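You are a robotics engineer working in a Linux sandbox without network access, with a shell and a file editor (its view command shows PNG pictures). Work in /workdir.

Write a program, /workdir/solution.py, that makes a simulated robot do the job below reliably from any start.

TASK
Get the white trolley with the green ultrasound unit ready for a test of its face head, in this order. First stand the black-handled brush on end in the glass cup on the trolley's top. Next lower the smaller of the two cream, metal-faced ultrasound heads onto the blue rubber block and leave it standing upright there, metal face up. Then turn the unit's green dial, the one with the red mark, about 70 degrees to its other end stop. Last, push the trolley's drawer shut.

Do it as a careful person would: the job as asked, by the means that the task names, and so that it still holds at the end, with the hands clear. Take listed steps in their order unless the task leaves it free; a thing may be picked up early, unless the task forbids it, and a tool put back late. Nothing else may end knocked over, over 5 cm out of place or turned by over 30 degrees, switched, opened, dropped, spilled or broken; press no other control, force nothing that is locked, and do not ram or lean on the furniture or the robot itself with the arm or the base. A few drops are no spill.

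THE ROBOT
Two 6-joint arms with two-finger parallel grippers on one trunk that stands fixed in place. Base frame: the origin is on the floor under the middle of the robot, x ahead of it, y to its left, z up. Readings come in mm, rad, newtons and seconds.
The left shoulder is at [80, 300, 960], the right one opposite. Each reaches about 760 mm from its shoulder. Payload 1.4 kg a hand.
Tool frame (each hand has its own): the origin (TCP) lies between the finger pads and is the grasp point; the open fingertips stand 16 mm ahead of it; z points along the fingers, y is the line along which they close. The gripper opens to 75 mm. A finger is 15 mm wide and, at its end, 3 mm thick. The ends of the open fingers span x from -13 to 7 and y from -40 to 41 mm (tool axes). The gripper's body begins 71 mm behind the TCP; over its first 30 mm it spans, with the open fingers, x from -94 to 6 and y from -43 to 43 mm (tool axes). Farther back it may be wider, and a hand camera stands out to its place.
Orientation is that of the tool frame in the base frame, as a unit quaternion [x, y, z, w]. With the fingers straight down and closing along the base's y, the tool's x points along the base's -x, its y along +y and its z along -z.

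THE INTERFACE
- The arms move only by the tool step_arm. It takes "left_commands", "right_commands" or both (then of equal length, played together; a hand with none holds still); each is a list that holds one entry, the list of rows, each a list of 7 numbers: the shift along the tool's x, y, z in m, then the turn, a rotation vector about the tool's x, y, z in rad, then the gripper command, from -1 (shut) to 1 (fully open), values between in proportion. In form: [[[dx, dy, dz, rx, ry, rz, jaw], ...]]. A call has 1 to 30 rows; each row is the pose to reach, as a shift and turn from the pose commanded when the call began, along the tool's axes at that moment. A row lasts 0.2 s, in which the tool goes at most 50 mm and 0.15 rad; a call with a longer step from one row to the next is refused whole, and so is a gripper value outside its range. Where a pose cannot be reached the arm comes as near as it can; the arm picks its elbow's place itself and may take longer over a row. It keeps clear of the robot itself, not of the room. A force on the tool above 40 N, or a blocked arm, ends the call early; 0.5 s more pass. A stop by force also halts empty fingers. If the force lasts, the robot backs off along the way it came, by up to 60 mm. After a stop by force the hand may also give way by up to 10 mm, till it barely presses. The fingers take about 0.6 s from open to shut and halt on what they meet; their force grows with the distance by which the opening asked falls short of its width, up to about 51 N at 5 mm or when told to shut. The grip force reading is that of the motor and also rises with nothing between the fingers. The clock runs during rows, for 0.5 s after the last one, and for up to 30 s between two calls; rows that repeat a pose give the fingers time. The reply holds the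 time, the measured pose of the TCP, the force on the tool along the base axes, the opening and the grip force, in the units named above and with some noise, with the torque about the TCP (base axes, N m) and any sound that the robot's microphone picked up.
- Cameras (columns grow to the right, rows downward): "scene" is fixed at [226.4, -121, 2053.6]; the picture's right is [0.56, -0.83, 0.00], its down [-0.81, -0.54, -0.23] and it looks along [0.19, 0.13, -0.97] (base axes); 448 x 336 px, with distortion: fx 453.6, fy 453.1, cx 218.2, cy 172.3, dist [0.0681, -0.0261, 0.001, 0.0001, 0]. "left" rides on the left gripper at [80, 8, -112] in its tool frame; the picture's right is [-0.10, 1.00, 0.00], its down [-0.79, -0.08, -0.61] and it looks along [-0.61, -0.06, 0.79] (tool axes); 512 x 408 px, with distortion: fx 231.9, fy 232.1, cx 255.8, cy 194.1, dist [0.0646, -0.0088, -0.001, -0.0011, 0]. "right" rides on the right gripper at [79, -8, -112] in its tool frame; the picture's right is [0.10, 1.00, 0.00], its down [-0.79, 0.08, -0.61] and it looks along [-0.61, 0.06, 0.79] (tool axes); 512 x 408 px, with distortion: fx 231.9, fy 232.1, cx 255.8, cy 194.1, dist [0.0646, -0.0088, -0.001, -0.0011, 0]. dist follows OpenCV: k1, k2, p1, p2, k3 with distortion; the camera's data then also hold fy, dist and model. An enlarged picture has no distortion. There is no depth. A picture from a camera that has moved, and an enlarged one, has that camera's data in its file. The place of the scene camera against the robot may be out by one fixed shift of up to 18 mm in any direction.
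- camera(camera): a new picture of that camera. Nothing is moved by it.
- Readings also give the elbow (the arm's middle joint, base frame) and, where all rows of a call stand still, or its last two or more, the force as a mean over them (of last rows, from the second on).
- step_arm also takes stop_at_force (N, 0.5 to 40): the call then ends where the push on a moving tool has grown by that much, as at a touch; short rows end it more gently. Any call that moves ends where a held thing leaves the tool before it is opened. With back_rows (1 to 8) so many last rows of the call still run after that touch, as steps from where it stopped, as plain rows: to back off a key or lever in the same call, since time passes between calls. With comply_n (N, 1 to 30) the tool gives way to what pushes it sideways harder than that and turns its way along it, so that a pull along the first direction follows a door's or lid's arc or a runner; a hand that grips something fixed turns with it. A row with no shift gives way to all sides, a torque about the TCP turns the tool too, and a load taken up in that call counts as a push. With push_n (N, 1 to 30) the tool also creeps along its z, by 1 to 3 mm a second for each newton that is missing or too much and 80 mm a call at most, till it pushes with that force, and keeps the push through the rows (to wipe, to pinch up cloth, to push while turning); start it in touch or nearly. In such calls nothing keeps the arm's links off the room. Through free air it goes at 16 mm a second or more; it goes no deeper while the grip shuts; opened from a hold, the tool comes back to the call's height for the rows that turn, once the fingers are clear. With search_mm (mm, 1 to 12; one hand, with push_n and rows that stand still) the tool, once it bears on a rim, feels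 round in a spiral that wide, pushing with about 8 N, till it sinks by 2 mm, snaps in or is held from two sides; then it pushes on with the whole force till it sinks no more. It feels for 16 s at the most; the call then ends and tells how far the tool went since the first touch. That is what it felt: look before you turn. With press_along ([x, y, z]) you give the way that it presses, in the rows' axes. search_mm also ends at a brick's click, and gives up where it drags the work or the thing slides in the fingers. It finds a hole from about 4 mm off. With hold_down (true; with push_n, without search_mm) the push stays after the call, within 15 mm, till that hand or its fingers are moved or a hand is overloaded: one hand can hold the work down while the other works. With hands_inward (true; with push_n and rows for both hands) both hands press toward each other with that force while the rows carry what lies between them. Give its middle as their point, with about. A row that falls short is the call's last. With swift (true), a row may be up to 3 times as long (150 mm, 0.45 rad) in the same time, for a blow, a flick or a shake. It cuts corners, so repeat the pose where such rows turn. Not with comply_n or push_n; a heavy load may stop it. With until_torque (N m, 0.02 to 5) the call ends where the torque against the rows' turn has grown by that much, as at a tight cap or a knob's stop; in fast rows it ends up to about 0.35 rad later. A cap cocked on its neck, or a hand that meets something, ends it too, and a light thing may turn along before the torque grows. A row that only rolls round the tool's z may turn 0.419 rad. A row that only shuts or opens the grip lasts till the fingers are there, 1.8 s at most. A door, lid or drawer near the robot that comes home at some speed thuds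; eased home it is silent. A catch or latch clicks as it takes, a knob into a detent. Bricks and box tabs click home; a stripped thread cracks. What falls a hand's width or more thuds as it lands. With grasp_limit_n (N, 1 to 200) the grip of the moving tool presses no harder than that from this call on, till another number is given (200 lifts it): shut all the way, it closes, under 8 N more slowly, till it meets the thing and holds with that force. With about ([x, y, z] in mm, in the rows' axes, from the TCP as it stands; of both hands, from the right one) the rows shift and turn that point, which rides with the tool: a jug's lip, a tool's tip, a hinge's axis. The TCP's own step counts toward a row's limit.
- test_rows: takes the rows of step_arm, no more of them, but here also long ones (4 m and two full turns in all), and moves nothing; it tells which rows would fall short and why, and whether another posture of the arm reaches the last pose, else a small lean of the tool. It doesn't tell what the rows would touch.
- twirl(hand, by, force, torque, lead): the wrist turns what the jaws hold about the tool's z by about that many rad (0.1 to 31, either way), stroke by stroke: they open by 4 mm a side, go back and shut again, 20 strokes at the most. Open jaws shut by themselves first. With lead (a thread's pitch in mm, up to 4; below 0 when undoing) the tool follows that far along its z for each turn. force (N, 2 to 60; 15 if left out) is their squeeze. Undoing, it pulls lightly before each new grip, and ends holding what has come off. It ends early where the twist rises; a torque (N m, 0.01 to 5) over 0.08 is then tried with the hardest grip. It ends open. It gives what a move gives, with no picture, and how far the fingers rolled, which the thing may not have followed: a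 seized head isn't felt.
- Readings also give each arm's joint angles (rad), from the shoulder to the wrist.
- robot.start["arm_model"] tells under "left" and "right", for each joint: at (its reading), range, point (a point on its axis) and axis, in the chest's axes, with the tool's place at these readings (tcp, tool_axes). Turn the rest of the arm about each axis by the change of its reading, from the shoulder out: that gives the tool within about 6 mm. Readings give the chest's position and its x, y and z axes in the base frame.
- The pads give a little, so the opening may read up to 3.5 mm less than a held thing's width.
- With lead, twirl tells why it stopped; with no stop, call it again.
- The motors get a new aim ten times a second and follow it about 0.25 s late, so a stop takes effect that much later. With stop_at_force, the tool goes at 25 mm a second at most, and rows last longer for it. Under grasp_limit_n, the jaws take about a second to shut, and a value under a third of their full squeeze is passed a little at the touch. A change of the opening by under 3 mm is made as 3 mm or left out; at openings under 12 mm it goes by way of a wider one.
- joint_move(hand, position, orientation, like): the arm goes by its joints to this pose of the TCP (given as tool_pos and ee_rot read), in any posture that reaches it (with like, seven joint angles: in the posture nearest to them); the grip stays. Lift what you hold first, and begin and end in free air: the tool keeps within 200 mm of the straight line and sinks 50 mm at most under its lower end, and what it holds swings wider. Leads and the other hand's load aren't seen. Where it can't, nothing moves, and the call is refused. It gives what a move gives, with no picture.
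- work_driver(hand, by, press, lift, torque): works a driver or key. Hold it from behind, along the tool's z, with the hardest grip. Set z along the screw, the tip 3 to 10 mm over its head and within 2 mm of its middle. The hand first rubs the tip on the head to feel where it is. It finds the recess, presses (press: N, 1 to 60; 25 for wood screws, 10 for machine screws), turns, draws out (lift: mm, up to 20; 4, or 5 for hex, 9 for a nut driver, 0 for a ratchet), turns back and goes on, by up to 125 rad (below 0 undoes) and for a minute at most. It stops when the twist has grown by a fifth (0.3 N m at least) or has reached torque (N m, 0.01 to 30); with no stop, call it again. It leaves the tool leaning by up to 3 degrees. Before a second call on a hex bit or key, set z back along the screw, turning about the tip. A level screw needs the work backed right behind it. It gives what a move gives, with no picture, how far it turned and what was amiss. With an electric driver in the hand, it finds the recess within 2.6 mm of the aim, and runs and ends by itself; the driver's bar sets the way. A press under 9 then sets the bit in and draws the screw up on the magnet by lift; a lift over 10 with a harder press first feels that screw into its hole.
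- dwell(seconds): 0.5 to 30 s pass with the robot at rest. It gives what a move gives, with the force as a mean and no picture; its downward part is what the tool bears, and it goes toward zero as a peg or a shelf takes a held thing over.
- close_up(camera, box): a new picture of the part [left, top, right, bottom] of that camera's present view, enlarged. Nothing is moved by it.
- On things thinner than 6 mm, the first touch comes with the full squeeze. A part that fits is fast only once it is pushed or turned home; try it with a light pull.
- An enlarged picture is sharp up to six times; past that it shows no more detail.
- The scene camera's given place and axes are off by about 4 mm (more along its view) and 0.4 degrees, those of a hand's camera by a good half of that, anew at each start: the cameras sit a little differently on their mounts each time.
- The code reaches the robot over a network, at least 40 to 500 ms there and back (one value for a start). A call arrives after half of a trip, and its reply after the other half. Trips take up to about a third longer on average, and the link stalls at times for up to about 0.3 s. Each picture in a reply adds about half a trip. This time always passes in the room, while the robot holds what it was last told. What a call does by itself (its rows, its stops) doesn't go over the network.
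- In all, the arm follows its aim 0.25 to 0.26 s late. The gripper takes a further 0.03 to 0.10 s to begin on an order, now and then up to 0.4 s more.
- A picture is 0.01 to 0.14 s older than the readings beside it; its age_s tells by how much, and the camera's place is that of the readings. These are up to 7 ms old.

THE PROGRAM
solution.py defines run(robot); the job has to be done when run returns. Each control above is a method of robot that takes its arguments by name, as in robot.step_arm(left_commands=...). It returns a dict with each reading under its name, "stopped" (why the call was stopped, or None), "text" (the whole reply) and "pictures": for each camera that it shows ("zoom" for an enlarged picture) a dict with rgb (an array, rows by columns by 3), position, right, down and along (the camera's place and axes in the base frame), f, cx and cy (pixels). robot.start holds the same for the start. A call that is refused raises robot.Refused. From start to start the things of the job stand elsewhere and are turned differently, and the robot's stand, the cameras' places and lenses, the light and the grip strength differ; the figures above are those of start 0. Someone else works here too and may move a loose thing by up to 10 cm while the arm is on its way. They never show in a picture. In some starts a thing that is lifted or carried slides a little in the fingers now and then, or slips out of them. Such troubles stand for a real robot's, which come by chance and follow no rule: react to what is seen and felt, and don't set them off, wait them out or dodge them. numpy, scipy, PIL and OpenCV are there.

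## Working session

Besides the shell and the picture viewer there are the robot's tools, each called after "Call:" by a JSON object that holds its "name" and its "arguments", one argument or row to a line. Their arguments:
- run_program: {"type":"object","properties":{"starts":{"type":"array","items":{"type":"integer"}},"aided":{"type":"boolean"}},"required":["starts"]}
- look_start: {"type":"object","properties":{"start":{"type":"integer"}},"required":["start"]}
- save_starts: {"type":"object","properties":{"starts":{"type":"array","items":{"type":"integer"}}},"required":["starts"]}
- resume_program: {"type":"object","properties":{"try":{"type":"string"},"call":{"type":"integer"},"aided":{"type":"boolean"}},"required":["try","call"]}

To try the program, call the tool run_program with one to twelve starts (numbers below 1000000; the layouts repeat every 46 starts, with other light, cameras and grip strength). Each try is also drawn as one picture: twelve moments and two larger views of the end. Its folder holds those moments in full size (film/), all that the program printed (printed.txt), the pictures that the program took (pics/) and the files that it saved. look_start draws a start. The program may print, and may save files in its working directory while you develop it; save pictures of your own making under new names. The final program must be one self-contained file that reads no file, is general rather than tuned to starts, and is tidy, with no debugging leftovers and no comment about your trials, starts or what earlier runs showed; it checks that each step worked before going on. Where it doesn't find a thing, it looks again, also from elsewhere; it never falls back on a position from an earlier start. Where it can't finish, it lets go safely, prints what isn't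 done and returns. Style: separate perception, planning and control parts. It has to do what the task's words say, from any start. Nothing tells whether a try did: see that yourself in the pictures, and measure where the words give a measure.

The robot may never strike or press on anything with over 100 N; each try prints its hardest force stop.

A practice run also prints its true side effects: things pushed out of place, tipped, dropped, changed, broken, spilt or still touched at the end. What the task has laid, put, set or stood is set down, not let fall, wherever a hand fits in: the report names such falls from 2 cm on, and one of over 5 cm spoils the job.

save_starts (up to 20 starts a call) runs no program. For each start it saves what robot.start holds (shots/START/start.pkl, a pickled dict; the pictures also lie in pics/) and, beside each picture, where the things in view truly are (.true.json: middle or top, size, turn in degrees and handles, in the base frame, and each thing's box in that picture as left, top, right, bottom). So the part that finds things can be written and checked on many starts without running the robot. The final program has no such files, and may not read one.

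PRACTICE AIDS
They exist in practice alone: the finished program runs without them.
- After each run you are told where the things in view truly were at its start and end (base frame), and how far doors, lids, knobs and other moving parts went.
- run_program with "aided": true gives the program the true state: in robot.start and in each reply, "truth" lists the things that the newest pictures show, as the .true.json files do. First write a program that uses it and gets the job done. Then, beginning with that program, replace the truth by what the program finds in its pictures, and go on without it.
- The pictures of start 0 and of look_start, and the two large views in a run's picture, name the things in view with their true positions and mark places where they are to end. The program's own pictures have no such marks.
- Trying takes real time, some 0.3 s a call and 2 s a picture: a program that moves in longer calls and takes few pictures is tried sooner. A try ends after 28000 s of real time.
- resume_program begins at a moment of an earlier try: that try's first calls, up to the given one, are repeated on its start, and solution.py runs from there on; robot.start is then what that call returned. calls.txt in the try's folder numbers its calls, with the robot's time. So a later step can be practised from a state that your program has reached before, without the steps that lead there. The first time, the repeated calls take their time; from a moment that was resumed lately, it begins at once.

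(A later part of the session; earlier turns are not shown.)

```bash
cd /workdir && wc -l src/* && cat src/7_job.py
```

```text
   111 src/1_geometry.py
   210 src/2_models.py
   258 src/3_views.py
   225 src/4_things.py
   410 src/5_planning.py
   266 src/6_control.py
   533 src/7_job.py
  2013 total
# ======================================================================================================================
# The job
# ======================================================================================================================

STRIP = np.array([[-230, 200, 850], [-230, 100, 805], [-190, 10, 890], [-190, 10, 790]])
LEDGE = np.array([[-120, 20, 770], [0, 20, 770], [120, 20, 770], [230, 20, 770]])
Looks = namedtuple('Looks', 'finders shown fit middle')
LOOKS = {'head': Looks([find_head, find_fallen_head], (.3, .3, .45), (.78, .45, .53), 90),
         'block': Looks([find_block], .55, .75, 30),
         'cup': Looks([find_cup], (.75, .4, .7), (.72, 0, .58), 60),
         'brush': Looks([find_lying_brush], (.25, .5, 0, .2), (.6, .35, 0, .5), 100)}
HELD = {'brush': (BRUSH, (.3, 0, 0, .2), (.6, 0, 0, .5)), 'head': (HEAD, (.3, .2, .45), (.6, .4, .58))}


class Job:
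    def __init__(self, robot):
        self.rng, readings = np.random.default_rng(0), dict(robot.start)
        self.hands = {side: Hand(robot, side, readings) for side in ('left', 'right')}
        self.eyes = Eyes(robot, self.hands, self.screens, self.rng)
        self.things, self.handled, self.drawer = {}, set(), None
        self.posts = {side: [] for side in self.hands}
        self.bristles_down, self.dial_start = False, None

    # ---- moving about

    def other(self, hand):
        return self.hands['left' if hand.side == 'right' else 'right']

    def planner(self, hand, opening=None, other_at_rest=False):
        room, other = obstacles(self.things, self.drawer or 0), self.other(hand)
        if self.drawer is None:
            room['unseen'] = [[-280, 280, KNOB[Y] - DRAWER_TRAVEL, 0, 0, TOP - 20, 0]]
        if self.is_lost('head'):
            room['lost'] = [[-280, 280, -15, 260, TOP, TOP + HEAD_HEIGHT, 0]]
        planner = Planner(hand.arm, self.eyes.calibration, room,
                          (other.arm, other.arm.rest if other_at_rest else other.joints()),
                          hand.width() if opening is None else opening)
        return planner.holding(*hand.hold[:2]) if hand.hold else planner

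    def planners(self, opening):
        return [self.planner(hand, opening, True) for hand in self.hands.values()]

    def margin(self, hand):
        return (55, 35, 25)[min(self.eyes.aligned[hand.side], 2)]

    def travel(self, hand, goal, pace=0.85):
        hand.restate_aim()
        planner = self.planner(hand)
        for extra in (15, 0, -12) if hand.hold else (5, -3, -12):
            route = planner.route(hand.joints(), goal, self.margin(hand) + extra, self.rng)
            if route is not None:
                return hand.travel(route, pace)
        raise Setback(f'there is no way for the {hand.side} arm')

    def rest(self, hand):
        """Takes an empty hand out of the other's way."""
        if not hand.hold and np.abs(hand.joints() - hand.arm.rest).max() > 8 * DEG:
            self.travel(hand, hand.arm.rest)

    def take_post(self, hand, targets, but=None, **wishes):
        """Brings a hand to where its camera sees the targets."""
        self.rest(self.other(hand))
        plan = plan_view(self.planner(hand), hand.joints(), np.array(targets, float), np.r_[SOLIDS, self.screens(but)],
                         self.margin(hand) + 5, self.posts[hand.side][-4:], self.rng, **wishes)
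        if plan:
            self.posts[hand.side].append(plan.joints[0])
            self.travel(hand, plan.joints[0])
        return plan is not None

    def start_on(self, hand, plan, opening):
        """Brings a hand to the first pose of a plan."""
        self.rest(self.other(hand))
        hand.grip(opening)
        self.travel(hand, plan.joints[0])

    # ---- looking

    def middle(self, name):
        return carry(self.things[name], [(0, 0, LOOKS[name].middle)])[0]

    def screens(self, but=None):
        """Boxes round the known things, as they block the view."""
        sizes = {'head': (20, HEAD_HEIGHT), 'block': (42, BLOCK_HEIGHT), 'cup': (26, CUP_HEIGHT)}
        frames = self.things | {h.hold.name: h.tool() @ h.hold.pose for h in self.hands.values() if h.hold}
        boxes = [post(*frame[:3, 3], frame[Z, 3] + sizes[name][1], 0, sizes[name][0])[:6]
                 for name, frame in frames.items() if name != but and name in sizes and not lies(frame)]
        return np.reshape(boxes + list(drawer_walls(self.drawer) if self.drawer and but != 'drawer' else []), (-1, 6))

    def spot(self, name, views, lost=False, lenience=0.):
        """Notes where a thing is, if these views show it. A glimpse only confirms the cup's or the block's place."""
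        looks, known = LOOKS[name], self.things.get(name)
        finders = looks.finders if lost else [looks.finders[-1 if known is not None and lies(known) else 0]]
        views = [view.behind(self.screens(name)) for view in views]
        if not views:
            return False
        match = max((finder(views, self.rng) for finder in finders), key=lambda found: found.score)
        if match.sure(np.subtract(looks.shown, 0 if name in HELD else lenience), looks.fit):
            self.things[name] = match.pose
            return True
        return (name not in HELD and known is not None and length((match.pose - known)[:3, 3]) < 16
                and match.shown[0] > .25 and match.fit[0] > .55)

    def locate(self, name):
        """Finds a thing afresh: where it was, else all over the trolley, from other places too if need be."""
        areas = [LEDGE, STRIP] if name == 'brush' else [STRIP, LEDGE]
        if name in self.handled:
            areas.insert(1, grid((-170, 0, 170), [-15 - self.drawer / 2], [TRAY]))
        near = [[self.middle(name)]] * 3 if name in self.things else []
        free = [hand for hand in self.hands.values() if not hand.hold]
        for attempt, targets in enumerate(near + [area for area in areas for _ in free] * 2):
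            lost = attempt >= len(near)
            if attempt:
                self.take_post(free[attempt % len(free)], targets, name)
            views = self.eyes.views(np.mean(targets, 0), 400 if lost else 170)
            if self.spot(name, views, lost and name in self.handled, min(0.1 * attempt, 0.4)):
                return self.things[name]
        if name not in self.handled:
            raise Trouble(f'the {name} was not found')
        self.widen_drawer(f'the {name} was not found')
        return self.locate(name)

    def inspect(self, what, finder, targets, span, shown, fit, hand):
        """Matches a shape near the targets, from other places too if need be."""
        for attempt in range(7):
            if attempt:
                self.take_post(hand if attempt % 2 else self.other(hand), targets, what, distance=(170, 350),
                               along=FRONT if what == 'dial' else None)
            views = [view.behind(self.screens(what)) for view in self.eyes.views(np.mean(targets, 0), span)]
            match = finder(views, self.rng) if views else None
            if match and match.sure(shown, np.multiply(fit, 1 if attempt < 5 else 0.9)):
                return match
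        return None

    def read_dial(self, hand):
        """How far clockwise from upright the red mark points."""
        match = self.inspect('dial', find_dial, [DIAL], 40, (.5, .9), (.7, .85), hand)
        if not match:
            raise Trouble("the dial's mark was not seen")
        return match.values[2]

    def read_drawer(self, hand):
        out = 160 if self.drawer is None else self.drawer
        match = self.inspect('drawer', find_drawer, [KNOB - (0, out * part, 0) for part in (0.5, 1)], 100 + out / 2,
                             (.6, .3), (.7, .7), hand)
        if not match:
            raise Trouble("the drawer's knob was not seen")
        self.drawer = max(match.values[0], 0)
        return match.values[0]

    def find_trolley(self):
        for withdraw in (Hand.rise, Hand.swing_out):
            for hand in self.hands.values():
                withdraw(hand)
            if self.eyes.find_trolley() or self.eyes.find_trolley():
                return
        raise Trouble('the trolley was not found')

    def survey(self):
        """Lets each arm learn its errors from several views of the trolley, and finds the things."""
        views = []
        for hand in self.hands.values():
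            for targets in [np.r_[STRIP[2:], LEDGE], STRIP, LEDGE] * 2:
                if self.eyes.aligned[hand.side] < 3 and self.take_post(hand, targets, distance=(220, 520)):
                    views += self.eyes.views(targets.mean(0), 1000, [hand.side])
                    self.spot('head', views)
        for name in LOOKS:
            if not self.spot(name, views):
                self.locate(name)
        self.read_drawer(self.hands['right'])

    # ---- holding

    def holder(self, name):
        return next((hand for hand in self.hands.values() if hand.hold and hand.hold.name == name), None)

    def is_lost(self, name):
        return name not in self.things and not self.holder(name)

    def close_in(self, hand, name, pick, opening, gap):
        """Comes up to a thing in two stages, looking at it anew from each; returns the path to where it now is."""
        planned, tools = self.things[name], pick.tools
        body = carry(planned, BALLS[name][:, :3])
        self.start_on(hand, pick, opening)
        self.handled.add(name)
        for stage in range(2):
            if stage:
                hand.line(pose(place=gap * unit(tools[0, :3, 3] - tools[-1, :3, 3])) @ tools[-1], 0.35, 3)
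            if not self.spot(name, self.eyes.views(self.middle(name), 170, [hand.side])):
                raise Setback(f'the {name} is not where it was')
            change = self.things[name] @ inverse(planned)
            if length(carry(change, body) - body).max() > 12:
                raise Setback(f'the {name} has been moved')
            tools = change @ pick.tools
        return tools

    def grasp(self, hand, name, tools, opening):
        hand.grip(0, 35)
        hand.hold = Hold(name, inverse(tools[-1]) @ self.things.pop(name), tools, opening)
        self.check_hold(hand)

    def lift(self, hand):
        """Takes a thing that lay on its side out from under any edge, and up the way that the hand came."""
        name, held, tools, _ = hand.hold
        hand.line(shift(y=-overhang(name, tools[-1] @ held)) @ [shift(z=6) @ tools[-1], tools[0]], 0.3)
        self.check_hold(hand)

    def check_hold(self, hand):
        if not hand.has_hold():
            raise Setback(f'the {hand.hold.name} is not in the fingers')

    def review_hold(self, hand, views):
        """Notes how the held thing now lies in the fingers, if the views show it."""
        self.check_hold(hand)
        shape, shown, fit = HELD[hand.hold.name]
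        views = [view.behind(self.screens(hand.hold.name)) for view in views]
        match = find_held(views, shape, hand.tool(), hand.hold.pose, self.rng) if views else None
        if match and match.sure(shown, fit):
            hand.hold = hand.hold._replace(pose=inverse(hand.tool()) @ match.pose)
            return True
        return False

    def release(self, hand):
        """Opens the fingers and draws them back."""
        name, held, _, opening = hand.hold
        self.things[name], hand.hold = hand.tool() @ held, None
        hand.grip(opening)
        hand.retreat(60 if name == 'brush' else 75)

    def put_down(self, hand, tools):
        """Sets the held thing down along a path like the one for picking it up."""
        self.rest(self.other(hand))
        self.travel(hand, self.planner(hand).joints(tools[0])[0], 0.5)
        hand.line(shift(z=12) @ tools[-1], 0.3, 3)
        hand.line(shift(z=-4) @ tools[-1], 0.15)
        self.release(hand)

    # ---- the brush

    def pinch_brush(self, hand, pick):
        """The fingertips feel for the board twice, wide and then nearly shut, so that they close below the middle."""
        tools = self.close_in(hand, 'brush', pick, BRUSH_OPENING, 18)
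        hand.line(shift(z=-2) @ tools[-1], 0.15)
        hand.grip(15)
        hand.line(shift(z=-13) @ tools[-1], 0.15)
        self.grasp(hand, 'brush', tools, BRUSH_OPENING)
        self.lift(hand)

    def drag_brush(self):
        """Draws the brush away from the unit under shut fingertips."""
        for looked in (False, True):
            plan, hand = self.choose('brush', [plan_brush_drag(p, self.things['brush']) for p in self.planners(0)])
            self.start_on(hand, plan, 0)
            if not looked:
                self.locate('brush')
        hand.line(plan.tools[1], 0.25, 2)
        hand.line(shift(z=-10) @ plan.tools[2:4], 0.12)
        self.things['brush'] = plan.tools[3] @ inverse(plan.tools[2]) @ self.things['brush']
        hand.line(plan.tools[4], 0.3)

    def take_brush(self):
        """Picks up the brush for the cup; if that goes badly from where it lies, it is first brought elsewhere."""
        for attempt in range(6):
            brush = self.locate('brush')
            scene = self.planners(BRUSH_OPENING), brush, self.things['cup']
            upright, upended, shifted = plan_brush(*scene, False), None, None
            if not upright or upright.cost > 6:
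                upended, shifted = plan_brush(*scene, True), attempt < 4 and plan_brush_shift(*scene)
            move = cheapest([upright, upended, shifted])
            if not move and in_drawer(brush):
                self.widen_drawer('the brush is out of reach')
            elif not move or move.pick.cost > 12 and self.middle('brush')[Y] > 35 and attempt < 3:
                self.drag_brush()
            else:
                hand, self.bristles_down = self.hands[move.side], move is upended
                self.pinch_brush(hand, move.pick)
                if move is not shifted:
                    return hand
                self.put_down(hand, move.place.tools)
        raise Trouble('the brush could not be brought within reach')

    def stand_brush(self):
        if self.is_lost('brush') and self.brush_stands(self.hands['left']):
            return
        hand = self.holder('brush') or self.take_brush()
        for _ in range(5):
            place = plan_brush_place(self.planner(hand, BRUSH_OPENING, True), self.things['cup'], hand.hold.pose,
                                     self.bristles_down, hand.joints())
            if not place:
                self.put_down(hand, hand.hold.way_back)
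                raise Setback('the brush, as it was held, could not go into the cup')
            end = hand.hold.pose @ brush_end(self.bristles_down)
            off = length((hand.tool() @ end - place.tools[0] @ end)[:3, 3])
            if off < 12 and np.abs(hand.joints() - place.joints[0]).max() < 0.4:
                break
            self.rest(self.other(hand))
            self.travel(hand, place.joints[0], 0.5)
            views = self.eyes.views(self.middle('cup') + 70 * UP, 190)
            self.review_hold(hand, views)
            if not self.spot('cup', views):
                self.locate('cup')
        else:
            raise Setback('the brush could not be brought over the cup')
        self.rest(self.other(hand))
        hand.line(place.tools[[0, -2]], 0.25, 3)
        self.check_hold(hand)
        self.release(hand)
        if not self.brush_stands(hand):
            self.things.pop('brush')
            raise Setback('the brush is not standing in the cup')

    def brush_stands(self, hand):
        def finder(views, rng):
            return find_standing_brush(views, self.things['cup'], self.bristles_down, rng)

        targets = [self.middle('cup') + 60 * UP]
        match = self.inspect('cup', finder, targets, 150, (.2, .5, 0, .2), (.25, .5, 0, .58), hand)
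        if match and length(match.values[:2]) < 38:
            self.things['brush'] = match.pose
            return True
        return False

    # ---- the head

    def take_head(self):
        head = self.locate('head')
        opening = NECK_OPENING if lies(head) else HEAD_OPENING
        move = plan_head(self.planners(opening), head, self.things['block'])
        if not move and in_drawer(head):
            self.widen_drawer('the head is out of reach')
            return self.take_head()
        if not move:
            raise Trouble('the head is out of reach')
        hand = self.hands[move.side]
        tools = self.close_in(hand, 'head', move.pick, opening, 42)
        hand.line(tools[-1], 0.25, 2.5)
        self.grasp(hand, 'head', tools, opening)
        if lies(head):
            self.lift(hand)
            self.travel(hand, move.place.joints[0], 0.4)
        return hand

    def head_path(self, hand):
        _, held, _, opening = hand.hold
        place = plan_head_carry(self.planner(hand, opening), hand.tool() @ held, self.things['block'], held)
        if not place:
            self.put_down(hand, hand.hold.way_back)
            raise Setback('the head, as it was held, could not go onto the block')
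        return place.tools

    def review_head(self, hand):
        """Looks at the block and, best from the side, at the held head; returns how far it is off and leans."""
        middle = self.middle('block') + 90 * UP
        beside = self.eyes.views(middle, 130, [self.other(hand).side])
        views = beside + self.eyes.views(middle, 170, [hand.side])
        if not self.review_hold(hand, beside):
            self.review_hold(hand, views)
        if not self.spot('block', views):
            self.locate('block')
        head = hand.tool() @ hand.hold.pose
        return length((head - self.things['block'])[:2, 3]), np.arccos(min(head[Z, Z], 1))

    def set_head(self):
        if self.is_lost('head') and self.head_stands(self.hands['left']):
            return
        hand = self.holder('head') or self.take_head()
        hand.line(self.head_path(hand)[1], 0.25)
        self.review_hold(hand, self.eyes.views(carry(hand.tool() @ hand.hold.pose, [70 * UP])[0], 170, [hand.side]))
        for first in (True, False, False, False, False, False):
            tools = self.head_path(hand)
            hand.line(tools[1], 0.25, 4)
            hand.line(tools[2:4] if first else tools[3], 0.3, 2.5)
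            if first:
                self.take_post(self.other(hand), self.middle('block') + np.outer((0, 70, 150), UP), 'head',
                               along=hand.tool()[:3, Y])
            off, lean = self.review_head(hand)
            if off < 10 and lean < 2.5 * DEG:
                down = shift(z=TOP + BLOCK_HEIGHT - (hand.tool() @ hand.hold.pose)[Z, 3]) @ hand.tool()
                hand.line(shift(z=-6) @ down, 0.12)
                off, lean = self.review_head(hand)
                if off < 18 and lean < 3.5 * DEG:
                    break
        else:
            raise Setback('the head could not be brought upright over the block')
        self.release(hand)
        if not self.head_stands(hand):
            self.things.pop('head')
            raise Setback('the head is not standing on the block')

    def head_stands(self, hand):
        def finder(views, rng):
            return find_head(views, rng, TOP + BLOCK_HEIGHT)

        match = self.inspect('head', finder, [self.middle('block') + 100 * UP], 150, *LOOKS['head'][1:3], hand)
        if match:
            self.things['head'] = match.pose
        return match is not None and length((match.pose - self.things['block'])[:2, 3]) < 32

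    # ---- the dial and the drawer

    def choose(self, what, plans):
        """The cheapest of the two arms' plans, and that arm."""
        options = [(plan, hand) for plan, hand in zip(plans, self.hands.values()) if plan]
        if not options:
            raise Trouble(f'the {what} is out of reach')
        return min(options, key=lambda option: option[0].cost)

    def twist_dial(self, hand, plan):
        hand.line(plan.tools[1] @ shift(z=-22), 0.3, 3)
        self.eyes.views(DIAL, 1000, [hand.side])
        hand.line(plan.tools[1], 0.15, 2.5)
        if not WIDTHS['dial'][0] < hand.grip(0, 25) < WIDTHS['dial'][1]:
            raise Setback('the dial is not in the fingers')
        hand.line(plan.tools[2:-1], 0.5)
        hand.grip(DIAL_OPENING)
        hand.line(plan.tools[-1], 0.25)

    def rub_dial(self, hand, plan, press):
        """Rolls the dial under a fingertip that is aimed that far into its rim."""
        self.eyes.views(DIAL, 1000, [hand.side])
        hand.line(plan.tools[1], 0.15, 2)
        inward = unit(plan.tools[2, :3, 3] - plan.tools[1, :3, 3])
        hand.line(pose(place=(press - 4) * inward) @ plan.tools[2:4], 0.1)
        hand.line([pose(place=-20 * inward) @ plan.tools[3], plan.tools[4]], 0.2)

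    def turn_dial(self):
        """Strokes until the mark is near its other end and the dial has clicked, or will go no further."""
        angle, stalls = self.read_dial(self.hands['right']), 0
        self.dial_start = self.dial_start or angle
        way = -np.sign(self.dial_start)
        goal = self.dial_start + way * DIAL_SWEEP
        for _ in range(9):
            planners = self.planners(DIAL_OPENING)
            twists = [plan_dial(p, way * (max(way * (goal - angle), 6 * DEG) + 14 * DEG)) for p in planners]
            plan, hand = self.choose('dial', twists if any(twists) else [plan_dial_rub(p, way) for p in planners])
            self.start_on(hand, plan, DIAL_OPENING)
            clicks = hand.clicks
            if any(twists):
                self.twist_dial(hand, plan)
            else:
                self.rub_dial(hand, plan, min(3 + 1.5 * stalls, 8))
            before, angle = angle, self.read_dial(hand)
            stalls += way * (angle - before) < 6 * DEG
            if way * (goal - angle) < 18 * DEG and (hand.clicks > clicks or stalls > 2):
                return
        raise Setback('the dial is not at its other stop')

    def widen_drawer(self, trouble):
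        """Pulls the drawer further out, to get at what has fallen into it; if it is out already, that is trouble."""
        more = min(WIDE_OPEN - self.drawer, 55)
        if more < 20:
            raise Trouble(trouble)
        plan, hand = self.choose('drawer', [plan_drawer_pull(p, self.drawer, more) for p in self.planners(0)])
        self.start_on(hand, plan, 0)
        hand.line(plan.tools[2], 0.25, 3)
        for extra in (4, 20, 40):
            hand.line(shift(y=-extra) @ plan.tools[3], 0.2)
            if hand.tool()[Y, 3] < plan.tools[3][Y, 3] + 10:
                break
        hand.line(shift(y=hand.tool()[Y, 3] + 20 - plan.tools[4][Y, 3]) @ plan.tools[4:], 0.25)
        before, self.drawer = self.drawer, self.drawer + more
        moved = shift(y=before - self.read_drawer(hand))
        self.things.update({name: moved @ frame for name, frame in self.things.items() if in_drawer(frame)})
        if self.drawer < before + 10:
            raise Setback('the drawer did not come out')

    def shut_drawer(self):
        out = self.read_drawer(self.hands['right'])
        self.drawer = 0.
        planners, self.drawer = self.planners(0), out
        plan, hand = self.choose('drawer', [plan_drawer(planner, out) for planner in planners])
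        self.start_on(hand, plan, 0)
        clicks = hand.clicks
        for beyond in (6, 16, 28, 42, 58):
            hand.line(shift(y=beyond) @ plan.tools[-1], 0.25)
            if hand.clicks > clicks or hand.force() > 30:
                break
        hand.line(shift(y=-50) @ plan.tools[-1], 0.3)
        self.drawer = 0.
        if self.read_drawer(hand) > (8 if hand.clicks > clicks else 4.5):
            raise Setback('the drawer is not shut')

    # ---- after a setback, and at the end

    def back_off(self):
        """Opens fingers that hold nothing of use, and draws them back."""
        for hand in self.hands.values():
            if hand.opening < BRUSH_OPENING and not hand.has_hold():
                hand.hold = None
                hand.grip(min(hand.width() + BRUSH_OPENING, OPEN))
                hand.retreat(50)

    def clear_hands(self):
        for hand in self.hands.values():
            if hand.hold:
                self.put_down(hand, hand.hold.way_back)
        for hand in self.hands.values():
            self.rest(hand)

    def persist(self, step):
        """Carries out a step, trying again after setbacks; if one comes twice running, from the very start."""
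        setbacks = []
        for attempt in range(10):
            try:
                if attempt:
                    self.back_off()
                if attempt > 1 and setbacks[-1] == setbacks[-2]:
                    self.clear_hands()
                return step()
            except Setback as setback:
                setbacks.append(str(setback))
                print(f'Setback: {setback}')
        raise Trouble('no attempt worked')


def run(robot):
    job = Job(robot)
    steps = [('stand the brush in the cup', job.stand_brush), ('set the face head on the block', job.set_head),
             ('turn the dial', job.turn_dial), ('shut the drawer', job.shut_drawer)]
    try:
        job.find_trolley()
        job.persist(job.survey)
        while steps:
            job.persist(steps[0][1])
            steps.pop(0)
        print('The job is done.')
    except (Trouble, Setback) as trouble:
        print(f'Stopped: {trouble}. Not done:', '; '.join(name for name, _ in steps))
    try:
        if job.eyes.calibration:
            job.back_off()
            job.persist(job.clear_hands)
    except (Trouble, Setback) as trouble:
        print(f'The hands could not be cleared: {trouble}')
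```

```bash
cd /workdir && cat src/5_planning.py
```

```text
# ======================================================================================================================
# Planning
# ======================================================================================================================

Plan = namedtuple('Plan', 'cost index tools joints clearance')
Move = namedtuple('Move', 'cost side pick place')


def cheapest(options):
    return min(filter(None, options), key=lambda option: option.cost, default=None)


def post(x, y, low, high, radius, half=0.):
    """An obstacle: a box with its upright sides pushed out by a radius."""
    return [x - half, x + half, y - half, y + half, low, high, radius]


def obstacles(things, drawer):
    """What the arms keep clear of, by name, from the known poses of things and how far the drawer is out."""
    room = {
        'board': [[-280, 280, -14, 380, 0, TOP, 0]],
        'unit': [[-148, 238, 73, 309, TOP, 1033, 12], PANEL + [0]] + [post(b[X], 63, 846, 868, 0, 8) for b in BUTTONS],
        'dial': [[159, 181, 40, 59, 842, 864, 0]],
        'frame': [[-301, -280, -21, 385, 0, 825, 0], [280, 301, -21, 385, 0, 825, 0],
                  [-155, 235, 205, 290, 1033, 1195, 0], [-280, -160, 255, 380, TOP, 835, 0]],
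        'drawer': [[*wall, 0] for wall in drawer_walls(drawer)],
        'tray': [[-276, 276, DRAWER_FRONT[2] - drawer, -14, 637, TRAY + 13, 0]],
        'knob': [[-15, 15, KNOB[Y] - drawer, -14, 693, 723, 0]],
        'surroundings': [[-3000, 3000, 430, 3000, 0, 3000, 0], [380, 3000, -3000, 3000, 0, 3000, 0],
                         [-3000, 3000, -3000, 3000, 0, 590, 0]]}
    for name, frame in things.items():
        x, y, z = frame[:3, 3]
        if name == 'cup':
            room[name] = [post(x, y, z, z + CUP_HEIGHT, 32)]
        elif name == 'block':
            room[name] = [post(x, y, z, z + BLOCK_HEIGHT, 20, 28)]
        else:
            balls = carry_balls(frame, BALLS[name])
            room[name] = [post(x, y, z - r * .7, z + r * .7, r) for x, y, z, r in balls]
            if name == 'head' and not lies(frame):
                room['head margin'] = [post(x, y, z, z + HEAD_HEIGHT + 3, 30)]
    return room


class Planner:
    """Reach, clearance and routes of one arm, in true joint angles and the trolley's frame."""

    def __init__(self, arm, calibration, room, other, opening, load=NO_BALLS):
        self.arm, self.calibration, self.trolley = arm, calibration, calibration.trolley()
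        self.room, self.other, self.opening, self.loaded = room, other, opening, len(load) > 0
        offsets = calibration.offsets(arm.side)
        self.low, self.high = arm.low + np.maximum(offsets, 0) + 0.04, arm.high + np.minimum(offsets, 0) - 0.04
        self.least_bend = 0.18 + max(offsets[2], 0)
        self.names = np.array([name for name, solids in room.items() for _ in solids])
        self.solids = np.array([solid for solids in room.values() for solid in solids], np.float32)
        x, y, z = calibration.mounts['scene'][:3, 3]
        self.trunk = np.array(TRUNK + [post(x, y, z - 100, z + 500, 90)], np.float32)
        fingers = finger_balls(opening)
        self.balls = LINK_BALLS + [np.concatenate([PALM_BALLS, fingers, load])]
        self.contact = np.r_[np.zeros(sum(map(len, LINK_BALLS)) + len(PALM_BALLS), bool),
                             (fingers[:, Z] > -35) & (not self.loaded), np.ones(len(load), bool)]

    def without(self, name, load=NO_BALLS):
        room = {key: solids for key, solids in self.room.items() if name not in key}
        return Planner(self.arm, self.calibration, room, self.other, self.opening, load)

    def holding(self, name, held):
        """The planner for when this thing is in the hand, at that pose in the tool's frame."""
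        return self.without(name, carry_balls(held, BALLS[name]))

    def tools(self, q):
        return inverse(self.trolley) @ self.arm.tool(q)

    def joints(self, tools):
        """Joint angles for tool poses, and how much (rad) is left to the nearest limit."""
        q, bend = self.arm.solve(self.trolley @ tools)
        return q, np.minimum(np.minimum(q - self.low, self.high - q).min(-1), (bend - self.least_bend) / 2)

    def clearance(self, q, touching=()):
        """The least gap to anything; the load, or else the fingertips, may meet what is named as touching."""
        balls = self.arm.balls(q, self.balls, inverse(self.trolley))
        gaps = solid_gaps(balls[..., :3], self.solids) - balls[..., 3:]
        gaps[..., np.outer(self.contact, np.isin(self.names, touching))] = 1e3
        return np.minimum(gaps.min((-1, -2)), np.minimum(self.own_clearance(q, 0), self.own_clearance(q, 1)))

    def own_clearance(self, q, as_read):
        """The least gap to the robot itself, either truly or as the robot reckons it from its readings."""
        other, other_q = self.other
        balls = self.arm.balls(q - as_read * self.calibration.offsets(self.arm.side), ROUGH_BALLS)
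        others = other.balls(other_q - as_read * self.calibration.offsets(other.side), ROUGH_BALLS)
        upper, fore, hand = len(ROUGH_BALLS[0]), len(ROUGH_BALLS[1]), len(ROUGH_BALLS[-1])
        trunk = solid_gaps(balls[..., upper:, :3], self.trunk) - balls[..., upper:, 3:]
        return np.min([trunk.min((-1, -2)), ball_gaps(balls[..., upper:, :], others) - 10,
                       ball_gaps(balls[..., -hand:, :], balls[..., :upper + fore, :]) + 25], 0)

    def best(self, paths, costs, least, ample, touching=()):
        """The cheapest of many tool paths that can be reached and stay clear; tight ones cost more."""
        q, spare = self.joints(paths)
        spare = np.where((np.abs(np.diff(q, axis=1)) < 0.7).all((1, 2)), spare.min(1), -1)
        costs = costs + 12 * np.maximum(0.15 - spare, 0)
        order, plan = np.argsort(np.where(spare > 0, costs, np.inf))[:min((spare > 0).sum(), 2400)], None
        for first in range(0, len(order), 60):
            batch = order[first:first + 60]
            if plan and costs[batch[0]] >= plan.cost:
                break
            clear = self.clearance(q[batch], touching).min(1)
            total = np.where(clear > least, costs[batch] + 3 * ramp(clear, ample, least) ** 2, np.inf)
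            k = total.argmin()
            if total[k] < (plan.cost if plan else np.inf):
                plan = Plan(total[k], batch[k], paths[batch[k]], q[batch[k]], clear[k])
        return plan

    def route(self, start, goal, margin, rng):
        """Joint waypoints from start to goal that keep the margin, except close to tight ends; None if none."""
        ends, way = np.array([start, goal]), None
        room = np.minimum(self.clearance(ends), margin) - 4

        def free(q):
            return self.clearance(q) > np.minimum((room + 40 * length(q[:, None] - ends)).min(1), margin)

        def passable(a, b):
            q = np.linspace(a, b, int(np.abs(b - a).sum() / 0.04) + 2)
            return free(q[::6]).all() and free(q).all()

        def usable(nodes, count):
            nodes = np.clip(nodes, self.low + 0.02, self.high - 0.02)
            reached, spare = self.joints(self.tools(nodes))
            nodes = nodes[(spare > 0) & (np.abs(reached - nodes).max(1) < 1e-3)]
            return nodes[free(nodes)][:count]

        if passable(start, goal):
            return ends
        rounds = 3
        for spread in (.1, .2, .08, .5, .35, .15):
            guide = ends if way is None else way
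            away = self.tools(ends)[np.arange(80) % 2] @ shift(z=-rng.uniform(0, 280, 80))
            away = usable(self.joints(shift(*rng.normal((0, 0, 30), 150 * spread, (80, 3)).T) @ away)[0], 30)
            pool = np.r_[guide, away] if way is None else guide
            first = rng.integers(len(pool) - 1, size=200)
            between = pool[first] + rng.uniform(size=(200, 1)) * (pool[first + 1] - pool[first])
            nodes = np.r_[ends, guide[1:-1], away, usable(between + rng.normal(0, spread, between.shape), 35)]
            a, b = np.triu_indices(len(nodes), 1)
            middles, costs = (nodes[a] + nodes[b]) / 2, np.zeros((len(nodes),) * 2)
            costs[a, b] = np.where(free(middles), self.effort(nodes[b] - nodes[a], middles), 0)
            found = shortest_way(nodes, costs + costs.T, passable)
            way, rounds = (way, rounds) if found is None else (found, rounds - 1)
            if not rounds:
                break
        return way

    def effort(self, changes, middles):
        """The cost of legs of a route. A load is best kept low and over the trolley."""
        x, y, z = self.tools(middles)[:, :3, 3].T
        exposed = (np.maximum(z - 950, 0) + np.maximum(-y - 90, 0) + np.maximum(np.abs(x) - 270, 0)) / 100
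        return length(changes * [1.5, 1.5, 1.2, .8, .8, .5]) * (1 + exposed * (1 if self.loaded else 0.1)) + 0.3


def shortest_way(nodes, costs, passable):
    """The cheapest way from the first node to the second; a cost of 0 means no leg. Legs are checked as needed."""
    checked = set()
    for _ in range(400):
        before, way = dijkstra(costs, indices=1, return_predecessors=True)[1], [0]
        if before[0] < 0:
            break
        while way[-1] != 1:
            way.append(before[way[-1]])
        for a, b in zip(way, way[1:]):
            if (a, b) not in checked and not passable(nodes[a], nodes[b]):
                costs[a, b] = costs[b, a] = 0
                break
            checked.add((a, b))
        else:
            return nodes[way]
    return None


def ball_gaps(balls, others):
    """The least gap between two sets of balls."""
    apart = length(balls[..., :, None, :3] - others[..., None, :, :3])
    return (apart - balls[..., :, None, 3] - others[..., None, :, 3]).min((-1, -2))


def solid_gaps(points, solids):
    """Signed distance of points from each obstacle."""
    out = [np.maximum(solids[:, 2 * k] - points[..., k, None], points[..., k, None] - solids[:, 2 * k + 1])
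           for k in (X, Y, Z)]
    flat = np.hypot(np.maximum(out[X], 0), np.maximum(out[Y], 0)) + np.minimum(np.maximum(out[X], out[Y]), 0)
    flat -= solids[:, 6]
    return np.hypot(np.maximum(flat, 0), np.maximum(out[Z], 0)) + np.minimum(np.maximum(flat, out[Z]), 0)


def in_sight(eyes, targets, boxes):
    """For each eye and target: whether no box is between them."""
    return np.array([ray_entry(eye, targets - eye, boxes).min(-1) > 0.97 for eye in eyes])


def plan_view(planner, now, targets, boxes, margin, avoid, rng, distance=(200, 420), along=None):
    """A pose from which the hand's camera sees the targets past its own fingers, unlike the poses to avoid.

    It looks along the given line, either way, as far as it can."""
    count, middle = 5000, targets.mean(0)
    azimuth, rise = rng.uniform(0, 2 * np.pi, count), rng.uniform(15 * DEG, 75 * DEG, count)
    back = vectors(np.cos(azimuth) * np.cos(rise), np.sin(azimuth) * np.cos(rise), np.sin(rise))
    cameras = facing(middle + back * rng.uniform(*distance, (count, 1)), -back, rng.normal(size=(count, 3)))
    cameras = cameras @ spin(X, -rng.uniform(18, 28, count) * DEG)
    tools = cameras @ inverse(planner.calibration.mount(planner.arm.side))
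    q, spare = planner.joints(tools)
    if not (spare > 0.05).any():
        return None
    cameras, tools, q = cameras[spare > 0.05], tools[spare > 0.05], q[spare > 0.05]

    def seen(points):
        local = carry(inverse(cameras), points)
        across, down = np.moveaxis(local[..., :2] / np.maximum(local[..., 2:], 1), -1, 0)
        framed = (np.abs(across) < 0.95) & (np.abs(down) < 0.75) & ((down < -0.17) | (np.abs(across) > 0.75))
        return (framed & in_sight(cameras[:, :3, 3], points, boxes)).mean(1)

    marks = np.r_[grid(PANEL[:2], [55], PANEL[4:]), grid(UNIT[:2], [55], (790, 1030)), [[45, 50, 857]]]
    head_on = ramp(unit(marks[-1] - cameras[:, :3, 3])[:, Y], 0, 0.45)
    costs = 12 * (1 - seen(targets)) + 4 * (1 - seen(marks) * (1 + head_on) / 2) + 0.4 * length(q - now)
    costs += length(cameras[:, :3, 3] - middle) / 300 + 0.5 * length(q - planner.arm.rest)
    if along is not None:
        costs += 8 * (1 - np.abs(unit(cameras[:, :3, 3] - middle) @ along))
    for earlier in avoid:
        costs += 3 * np.exp(-length(q - earlier) ** 2 / 0.7)
    return planner.best(tools[:, None], costs, margin, margin + 15)


BRUSH_OPENING, HEAD_OPENING, NECK_OPENING, DIAL_OPENING = 28., 70., 52., 36.
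HOVER, WIDE_OPEN = 27., 205.


def plan_brush_pick(planner, brush, along, tilt, flip):
    """Down onto a lying brush, that far from the handle's end and with the fingers tilted toward that end."""
    lean = np.arange(-45, 46, 5) * DEG
    axis = facing(carry(brush, [(0, 0, along)])[0], brush[:3, Z], -UP) @ spin(Z, lean)
    hand = spin(Y, np.pi / 2 + tilt) @ spin(Z, flip) @ shift(x=1, z=-FINGERTIP)
    lowest = carry(axis @ hand, grid((-8, 6), (-8, 8), [FINGERTIP]))[..., Z].min(1)
    grasps = axis @ shift(x=(lowest - axis[:, Z, 3] + 5) / np.cos(lean)) @ hand
    above = pose(place=150 * UP if in_drawer(brush) else 70 * unit(UP - grasps[:, :3, Z])) @ grasps
    costs = (lean / (14 * DEG)) ** 2 + (tilt / (35 * DEG)) ** 2
    touching = ('tray',) if in_drawer(brush) else ('board', 'drawer')
    return planner.without('brush').best(slide(above, grasps, 6 if in_drawer(brush) else 3), costs, 4, 20, touching)


def overhang(name, frame):
    """How far a lying thing has to go toward the front to be out from under the unit or the trolley's top."""
    x, y, _, radius = carry_balls(frame, BALLS[name]).T
    edge = BOARD[2] if in_drawer(frame) else np.where(x > UNIT[0] - radius, PANEL[2], np.inf)
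    return max((y + radius + 4 - edge).max(), 0)


def plan_brush_drag(planner, brush):
    """Shut fingertips onto a brush that lies hard by the unit or under its edge, toward the front with it, and up."""
    planner, body = planner.without('brush'), carry(brush, BALLS['brush'][:, :3])
    around = planner.without('board').without('unit').without('drawer').solids
    drags = vectors((0, 35, -35, 70, -70), min(14 - body[:, Y].mean(), -10), 0)
    swept = body[:, None, None] + drags * np.linspace(.2, 1, 5)[:, None, None]
    drag = drags[np.minimum(solid_gaps(swept, around).min((0, 1, 3)), 14).argmax()]
    along, lean, swing, flip = grid(np.arange(10, 161, 10), np.arange(30, 71, 10) * DEG, np.arange(-45, 46, 15) * DEG,
                                    (0, np.pi)).T
    spots = carry(brush, vectors(0, 0, along))
    behind = np.minimum(UNIT[2] - 12 + 16 * lean - spots[:, Y], 6)
    on = pose(place=spots + vectors(0, behind, 7)) @ spin(Z, swing) @ spin(X, np.pi + lean) @ spin(Z, flip)
    on = on @ shift(x=1, z=-FINGERTIP)
    off = pose(place=drag) @ on
    paths = np.stack([shift(y=-55, z=45) @ on, shift(y=-8, z=9) @ on, on, off, shift(y=-5, z=45) @ off], 1)
    costs = ((along - 90) / 60) ** 2 + (swing / (30 * DEG)) ** 2 + ((lean - 50 * DEG) / (25 * DEG)) ** 2
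    costs += ((6 - behind) / 3) ** 2 + 1e3 * (behind < -3) + ramp(off[:, Y, 3], -15, -35) * 5
    plan = planner.best(paths, costs, 3, 15, ('board', 'unit', 'drawer'))
    return plan if plan and plan.cost < 1e3 else None


def plan_brush_place(planner, cup, held, bristles_down, now=None):
    """Down into the cup, to where the brush leans away from the block, then the hand back."""
    planner, held = planner.holding('brush', held), held @ brush_end(bristles_down)
    azimuth, lean, roll = grid(np.arange(0, 181, 30), (6, 13, 20), np.arange(0, 360, 15)).T * DEG
    turn = spin(Z, azimuth) @ spin(Y, lean) @ spin(Z, roll)
    foot = cup @ spin(Z, azimuth) @ shift(x=-45 * np.tan(lean), z=CUP_FLOOR + 3)
    above = cup @ shift(z=CUP_HEIGHT + 30) @ turn @ inverse(held)
    inside = pose(place=foot[:, :3, 3]) @ turn @ inverse(held)
    paths = np.concatenate([slide(above, inside, 3), (inside @ shift(z=-60))[:, None]], 1)
    costs = ((azimuth - np.pi / 2) / (80 * DEG)) ** 2 + ((lean - 12 * DEG) / (10 * DEG)) ** 2
    if now is not None:
        costs += length(planner.joints(above)[0] - now)
    return planner.best(paths, costs, 4, 20, ('cup', 'board', 'block'))


def plan_brush(planners, brush, cup, bristles_down):
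    """The arm and its way to pick up the brush, such that it can then be put into the cup."""
    options = []
    for planner in planners:
        for along, tilt, flip in grid((108, 124), np.arange(0, 51, 10) * DEG, (0, np.pi)):
            grip = (BRUSH_LENGTH - along, -tilt, flip) if bristles_down else (along, tilt, flip)
            pick = plan_brush_pick(planner, brush, *grip)
            place = pick and plan_brush_place(planner, cup, inverse(pick.tools[-1]) @ brush, bristles_down)
            options.append(place and Move(pick.cost + place.cost + 6 * bristles_down, planner.arm.side, pick, place))
    return cheapest(options)


def plan_brush_shift(planners, brush, cup):
    """A move of the brush to another spot on the ledge; its cost includes the way on from there into the cup."""
    room, options = planners[0].without('brush').without('board').without('drawer'), []
    spots = [lying_brush(x, 8, yaw) for x, yaw in grid(np.arange(-20, 141, 40), (0, np.pi))]
    spots = [spot for spot in spots if solid_gaps(carry(spot, BALLS['brush'][:, :3]), room.solids).min() > 25]
    onward = [(plan_brush(planners, spot, cup, False), spot) for spot in spots]
    for planner in planners:
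        for grip in grid((55, 85, 115), np.arange(-30, 31, 15) * DEG, (0, np.pi)):
            pick = plan_brush_pick(planner, brush, *grip)
            for then, spot in onward:
                place = pick and then and plan_brush_pick(planner, spot, *grip)
                if place:
                    cost = 1 + pick.cost + length(place.joints[0] - pick.joints[0]) + place.cost / 3 + then.cost
                    options.append(Move(cost, planner.arm.side, pick, place))
    return cheapest(options)


def plan_head_carry(planner, head, block, held):
    """The upright head up, round the unit's corner, over the block and down on it, then the hand back."""
    turn = np.arange(-90, 91, 15) * DEG
    start, goal = head[:3, 3], block[:3, 3] + BLOCK_HEIGHT * UP
    corner = np.array([min(start[X], UNIT[0] - 45), start[Y]])
    high = max(start[Z], goal[Z] + HOVER)
    stops = [(start, 0), ((*start[:2], high), 0), ((*corner, high), .5), ((*goal[:2], high), 1), (goal, 1)]
    yaw = np.arctan2(head[Y, X], head[X, X])
    paths = np.stack([shift(*place) @ spin(Z, yaw + turn * part) @ inverse(held) for place, part in stops], 1)
    paths = np.concatenate([paths, paths[:, -1:] @ shift(z=-75)], 1)
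    return planner.holding('head', held).best(paths, (turn / (70 * DEG)) ** 2, 3, 20, ('board', 'block'))


def head_grips(fallen):
    """Tool poses in the head's frame, and their costs. It stands best held by the collar, with the camera under the
    hand, where it sees the whole head. Lying, it is taken by the neck."""
    azimuth, pitch, flip = grid(np.arange(0, 360, 10 if fallen else 15), np.arange(5 if fallen else 35, 76, 10),
                                (0, 180)).T * DEG
    grips = shift(z=68 if fallen else 122) @ spin(Z, azimuth) @ spin(Y, np.pi / 2 + pitch) @ spin(Z, flip)
    if fallen:
        return grips @ shift(x=3, z=-6), ((pitch - 25 * DEG) / (25 * DEG)) ** 2
    return grips @ shift(x=8, z=4), ((pitch - 55 * DEG) / (25 * DEG)) ** 2 + 4 * (grips[:, Z, X] > 0)


def plan_head(planners, head, block):
    """The arm and its way to take the head such that it can then be set on the block; if fallen, it is stood up."""
    grips, costs = head_grips(lies(head))
    grasps, starts, touching, options = head @ grips, [head], ('head',), []
    paths = slide(grasps @ shift(z=-85), grasps, 3)
    if lies(head):
        above = (TOP + 85 - head[Z, 3]) * UP - 25 * grasps[:, :3, Z]
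        paths, costs = slide(pose(place=above) @ grasps, grasps, 6), costs + (grasps[:, Z, Y] / 0.3) ** 2
        starts = block @ shift(z=BLOCK_HEIGHT + HOVER) @ spin(Z, np.arange(0, 360, 15) * DEG)
        touching += ('tray' if in_drawer(head) else 'board',)
    for planner in planners:
        untried = costs.copy()
        for _ in range(30 if lies(head) else 8):
            pick = planner.without('margin').best(paths, untried, 4, 20, touching)
            if not pick or pick.cost > 1e3:
                break
            untried[pick.index] = 1e3
            place = cheapest(plan_head_carry(planner, start, block, inverse(grips[pick.index])) for start in starts)
            options.append(place and Move(pick.cost + place.cost, planner.arm.side, pick, place))
    return cheapest(options)


def plan_dial(planner, wanted):
    """In to pinch the dial, a stroke about its axis (clockwise above 0), as long as wanted if it can be, and out."""
    roll, tilt, stroke, bite = grid(np.arange(0, 360, 10) * DEG, np.arange(-60, 61, 10) * DEG,
                                    wanted * np.array([1, .7, .5, .35, .25]), (12, 8)).T
    reach = 7 * np.abs(np.sin(tilt)) * np.cos(tilt)
    hand = spin(X, np.pi) @ shift(z=bite - reach) @ spin(Y, tilt) @ shift(x=1, z=-FINGERTIP)
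    turning = np.stack([on_front(DIAL, roll + stroke * part) @ hand for part in np.linspace(0, 1, 7)], 1)
    paths = np.concatenate([turning[:, :1] @ shift(z=-60), turning, turning[:, -1:] @ shift(z=-45)], 1)
    costs = (tilt / (25 * DEG)) ** 2 + 8 * (1 - stroke / wanted) + (12 - bite) / 4
    return planner.best(paths, costs, 2, 8, ('dial',))


def plan_dial_rub(planner, way):
    """For a dial too far off to pinch: one fingertip up to its rim, along it (clockwise for 1) and away again."""
    around, slant, flip = grid(np.arange(0, 360, 3), np.arange(10, 41, 2), (0, 180)).T * DEG
    rim = on_front(DIAL, around) @ shift(y=DIAL_RADIUS, z=-8)
    hand = spin(X, np.pi / 2 + slant) @ shift(y=DIAL_OPENING / 2 + 1.5) @ spin(Z, flip) @ shift(x=1, z=-FINGERTIP)
    stops = [(-5, 45, 15), (-5, 6, 0), (-5, -4, 0), (24, -4, 0), (24, 45, 15)]
    paths = np.stack([rim @ shift(way * along, out, off) @ hand for along, out, off in stops], 1)
    return planner.best(paths, (slant / (25 * DEG)) ** 2, 2, 8, ('dial',))


def plan_drawer_pull(planner, out, more):
    """Shut fingertips down behind the drawer's front, out with it, and up again."""
    x, swing, tilt, roll = grid(np.arange(-200, 201, 40), np.arange(-45, 46, 15) * DEG, np.arange(-30, 31, 15) * DEG,
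                                np.arange(0, 360, 30) * DEG).T
    hook = shift(x, DRAWER_FRONT[3] - out + 24, 715) @ spin(Y, swing) @ spin(X, np.pi + tilt) @ spin(Z, roll)
    hook = hook @ shift(z=-FINGERTIP)
    paths = np.stack([shift(y=y, z=z) @ hook for y, z in ((0, 75), (0, 35), (0, 0), (-more - 18, 0), (5 - more, 0),
                                                         (5 - more, 75))], 1)
    costs = (swing / (30 * DEG)) ** 2 + ((tilt + 8 * DEG) / (12 * DEG)) ** 2 + (x / 150) ** 2 + hook[:, Y, X] + 1
    return planner.best(paths, costs, 6, 20, ('drawer',))


def plan_drawer(planner, out):
    """Shut fingertips against the drawer's front, along with it and a little beyond its shut place."""
    x, swing, pitch, roll = grid([-220, -150, -90, -45, 45, 90], np.arange(-60, 61, 15) * DEG,
                                 np.arange(0, 61, 15) * DEG, np.arange(0, 360, 45) * DEG).T
    shut = shift(x, DRAWER_FRONT[2], 705) @ spin(Z, swing) @ spin(X, -np.pi / 2 - pitch) @ spin(Z, roll)
    shut = shut @ shift(z=-FINGERTIP)
    slant = np.arccos(shut[:, Y, Z])
    costs = (slant / (35 * DEG)) ** 2 + (x / 150) ** 2
    costs += np.where(planner.joints(shift(y=50) @ shut)[1] > 0, 0, 5)
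    costs += np.where(planner.joints(shift(y=-out - 40) @ shut)[1] > 0, 0, 1e3)
    return planner.best(slide(shift(y=-out - 40) @ shut, shut, 4), costs, 8, 25, ('drawer', 'tray', 'board'))
```

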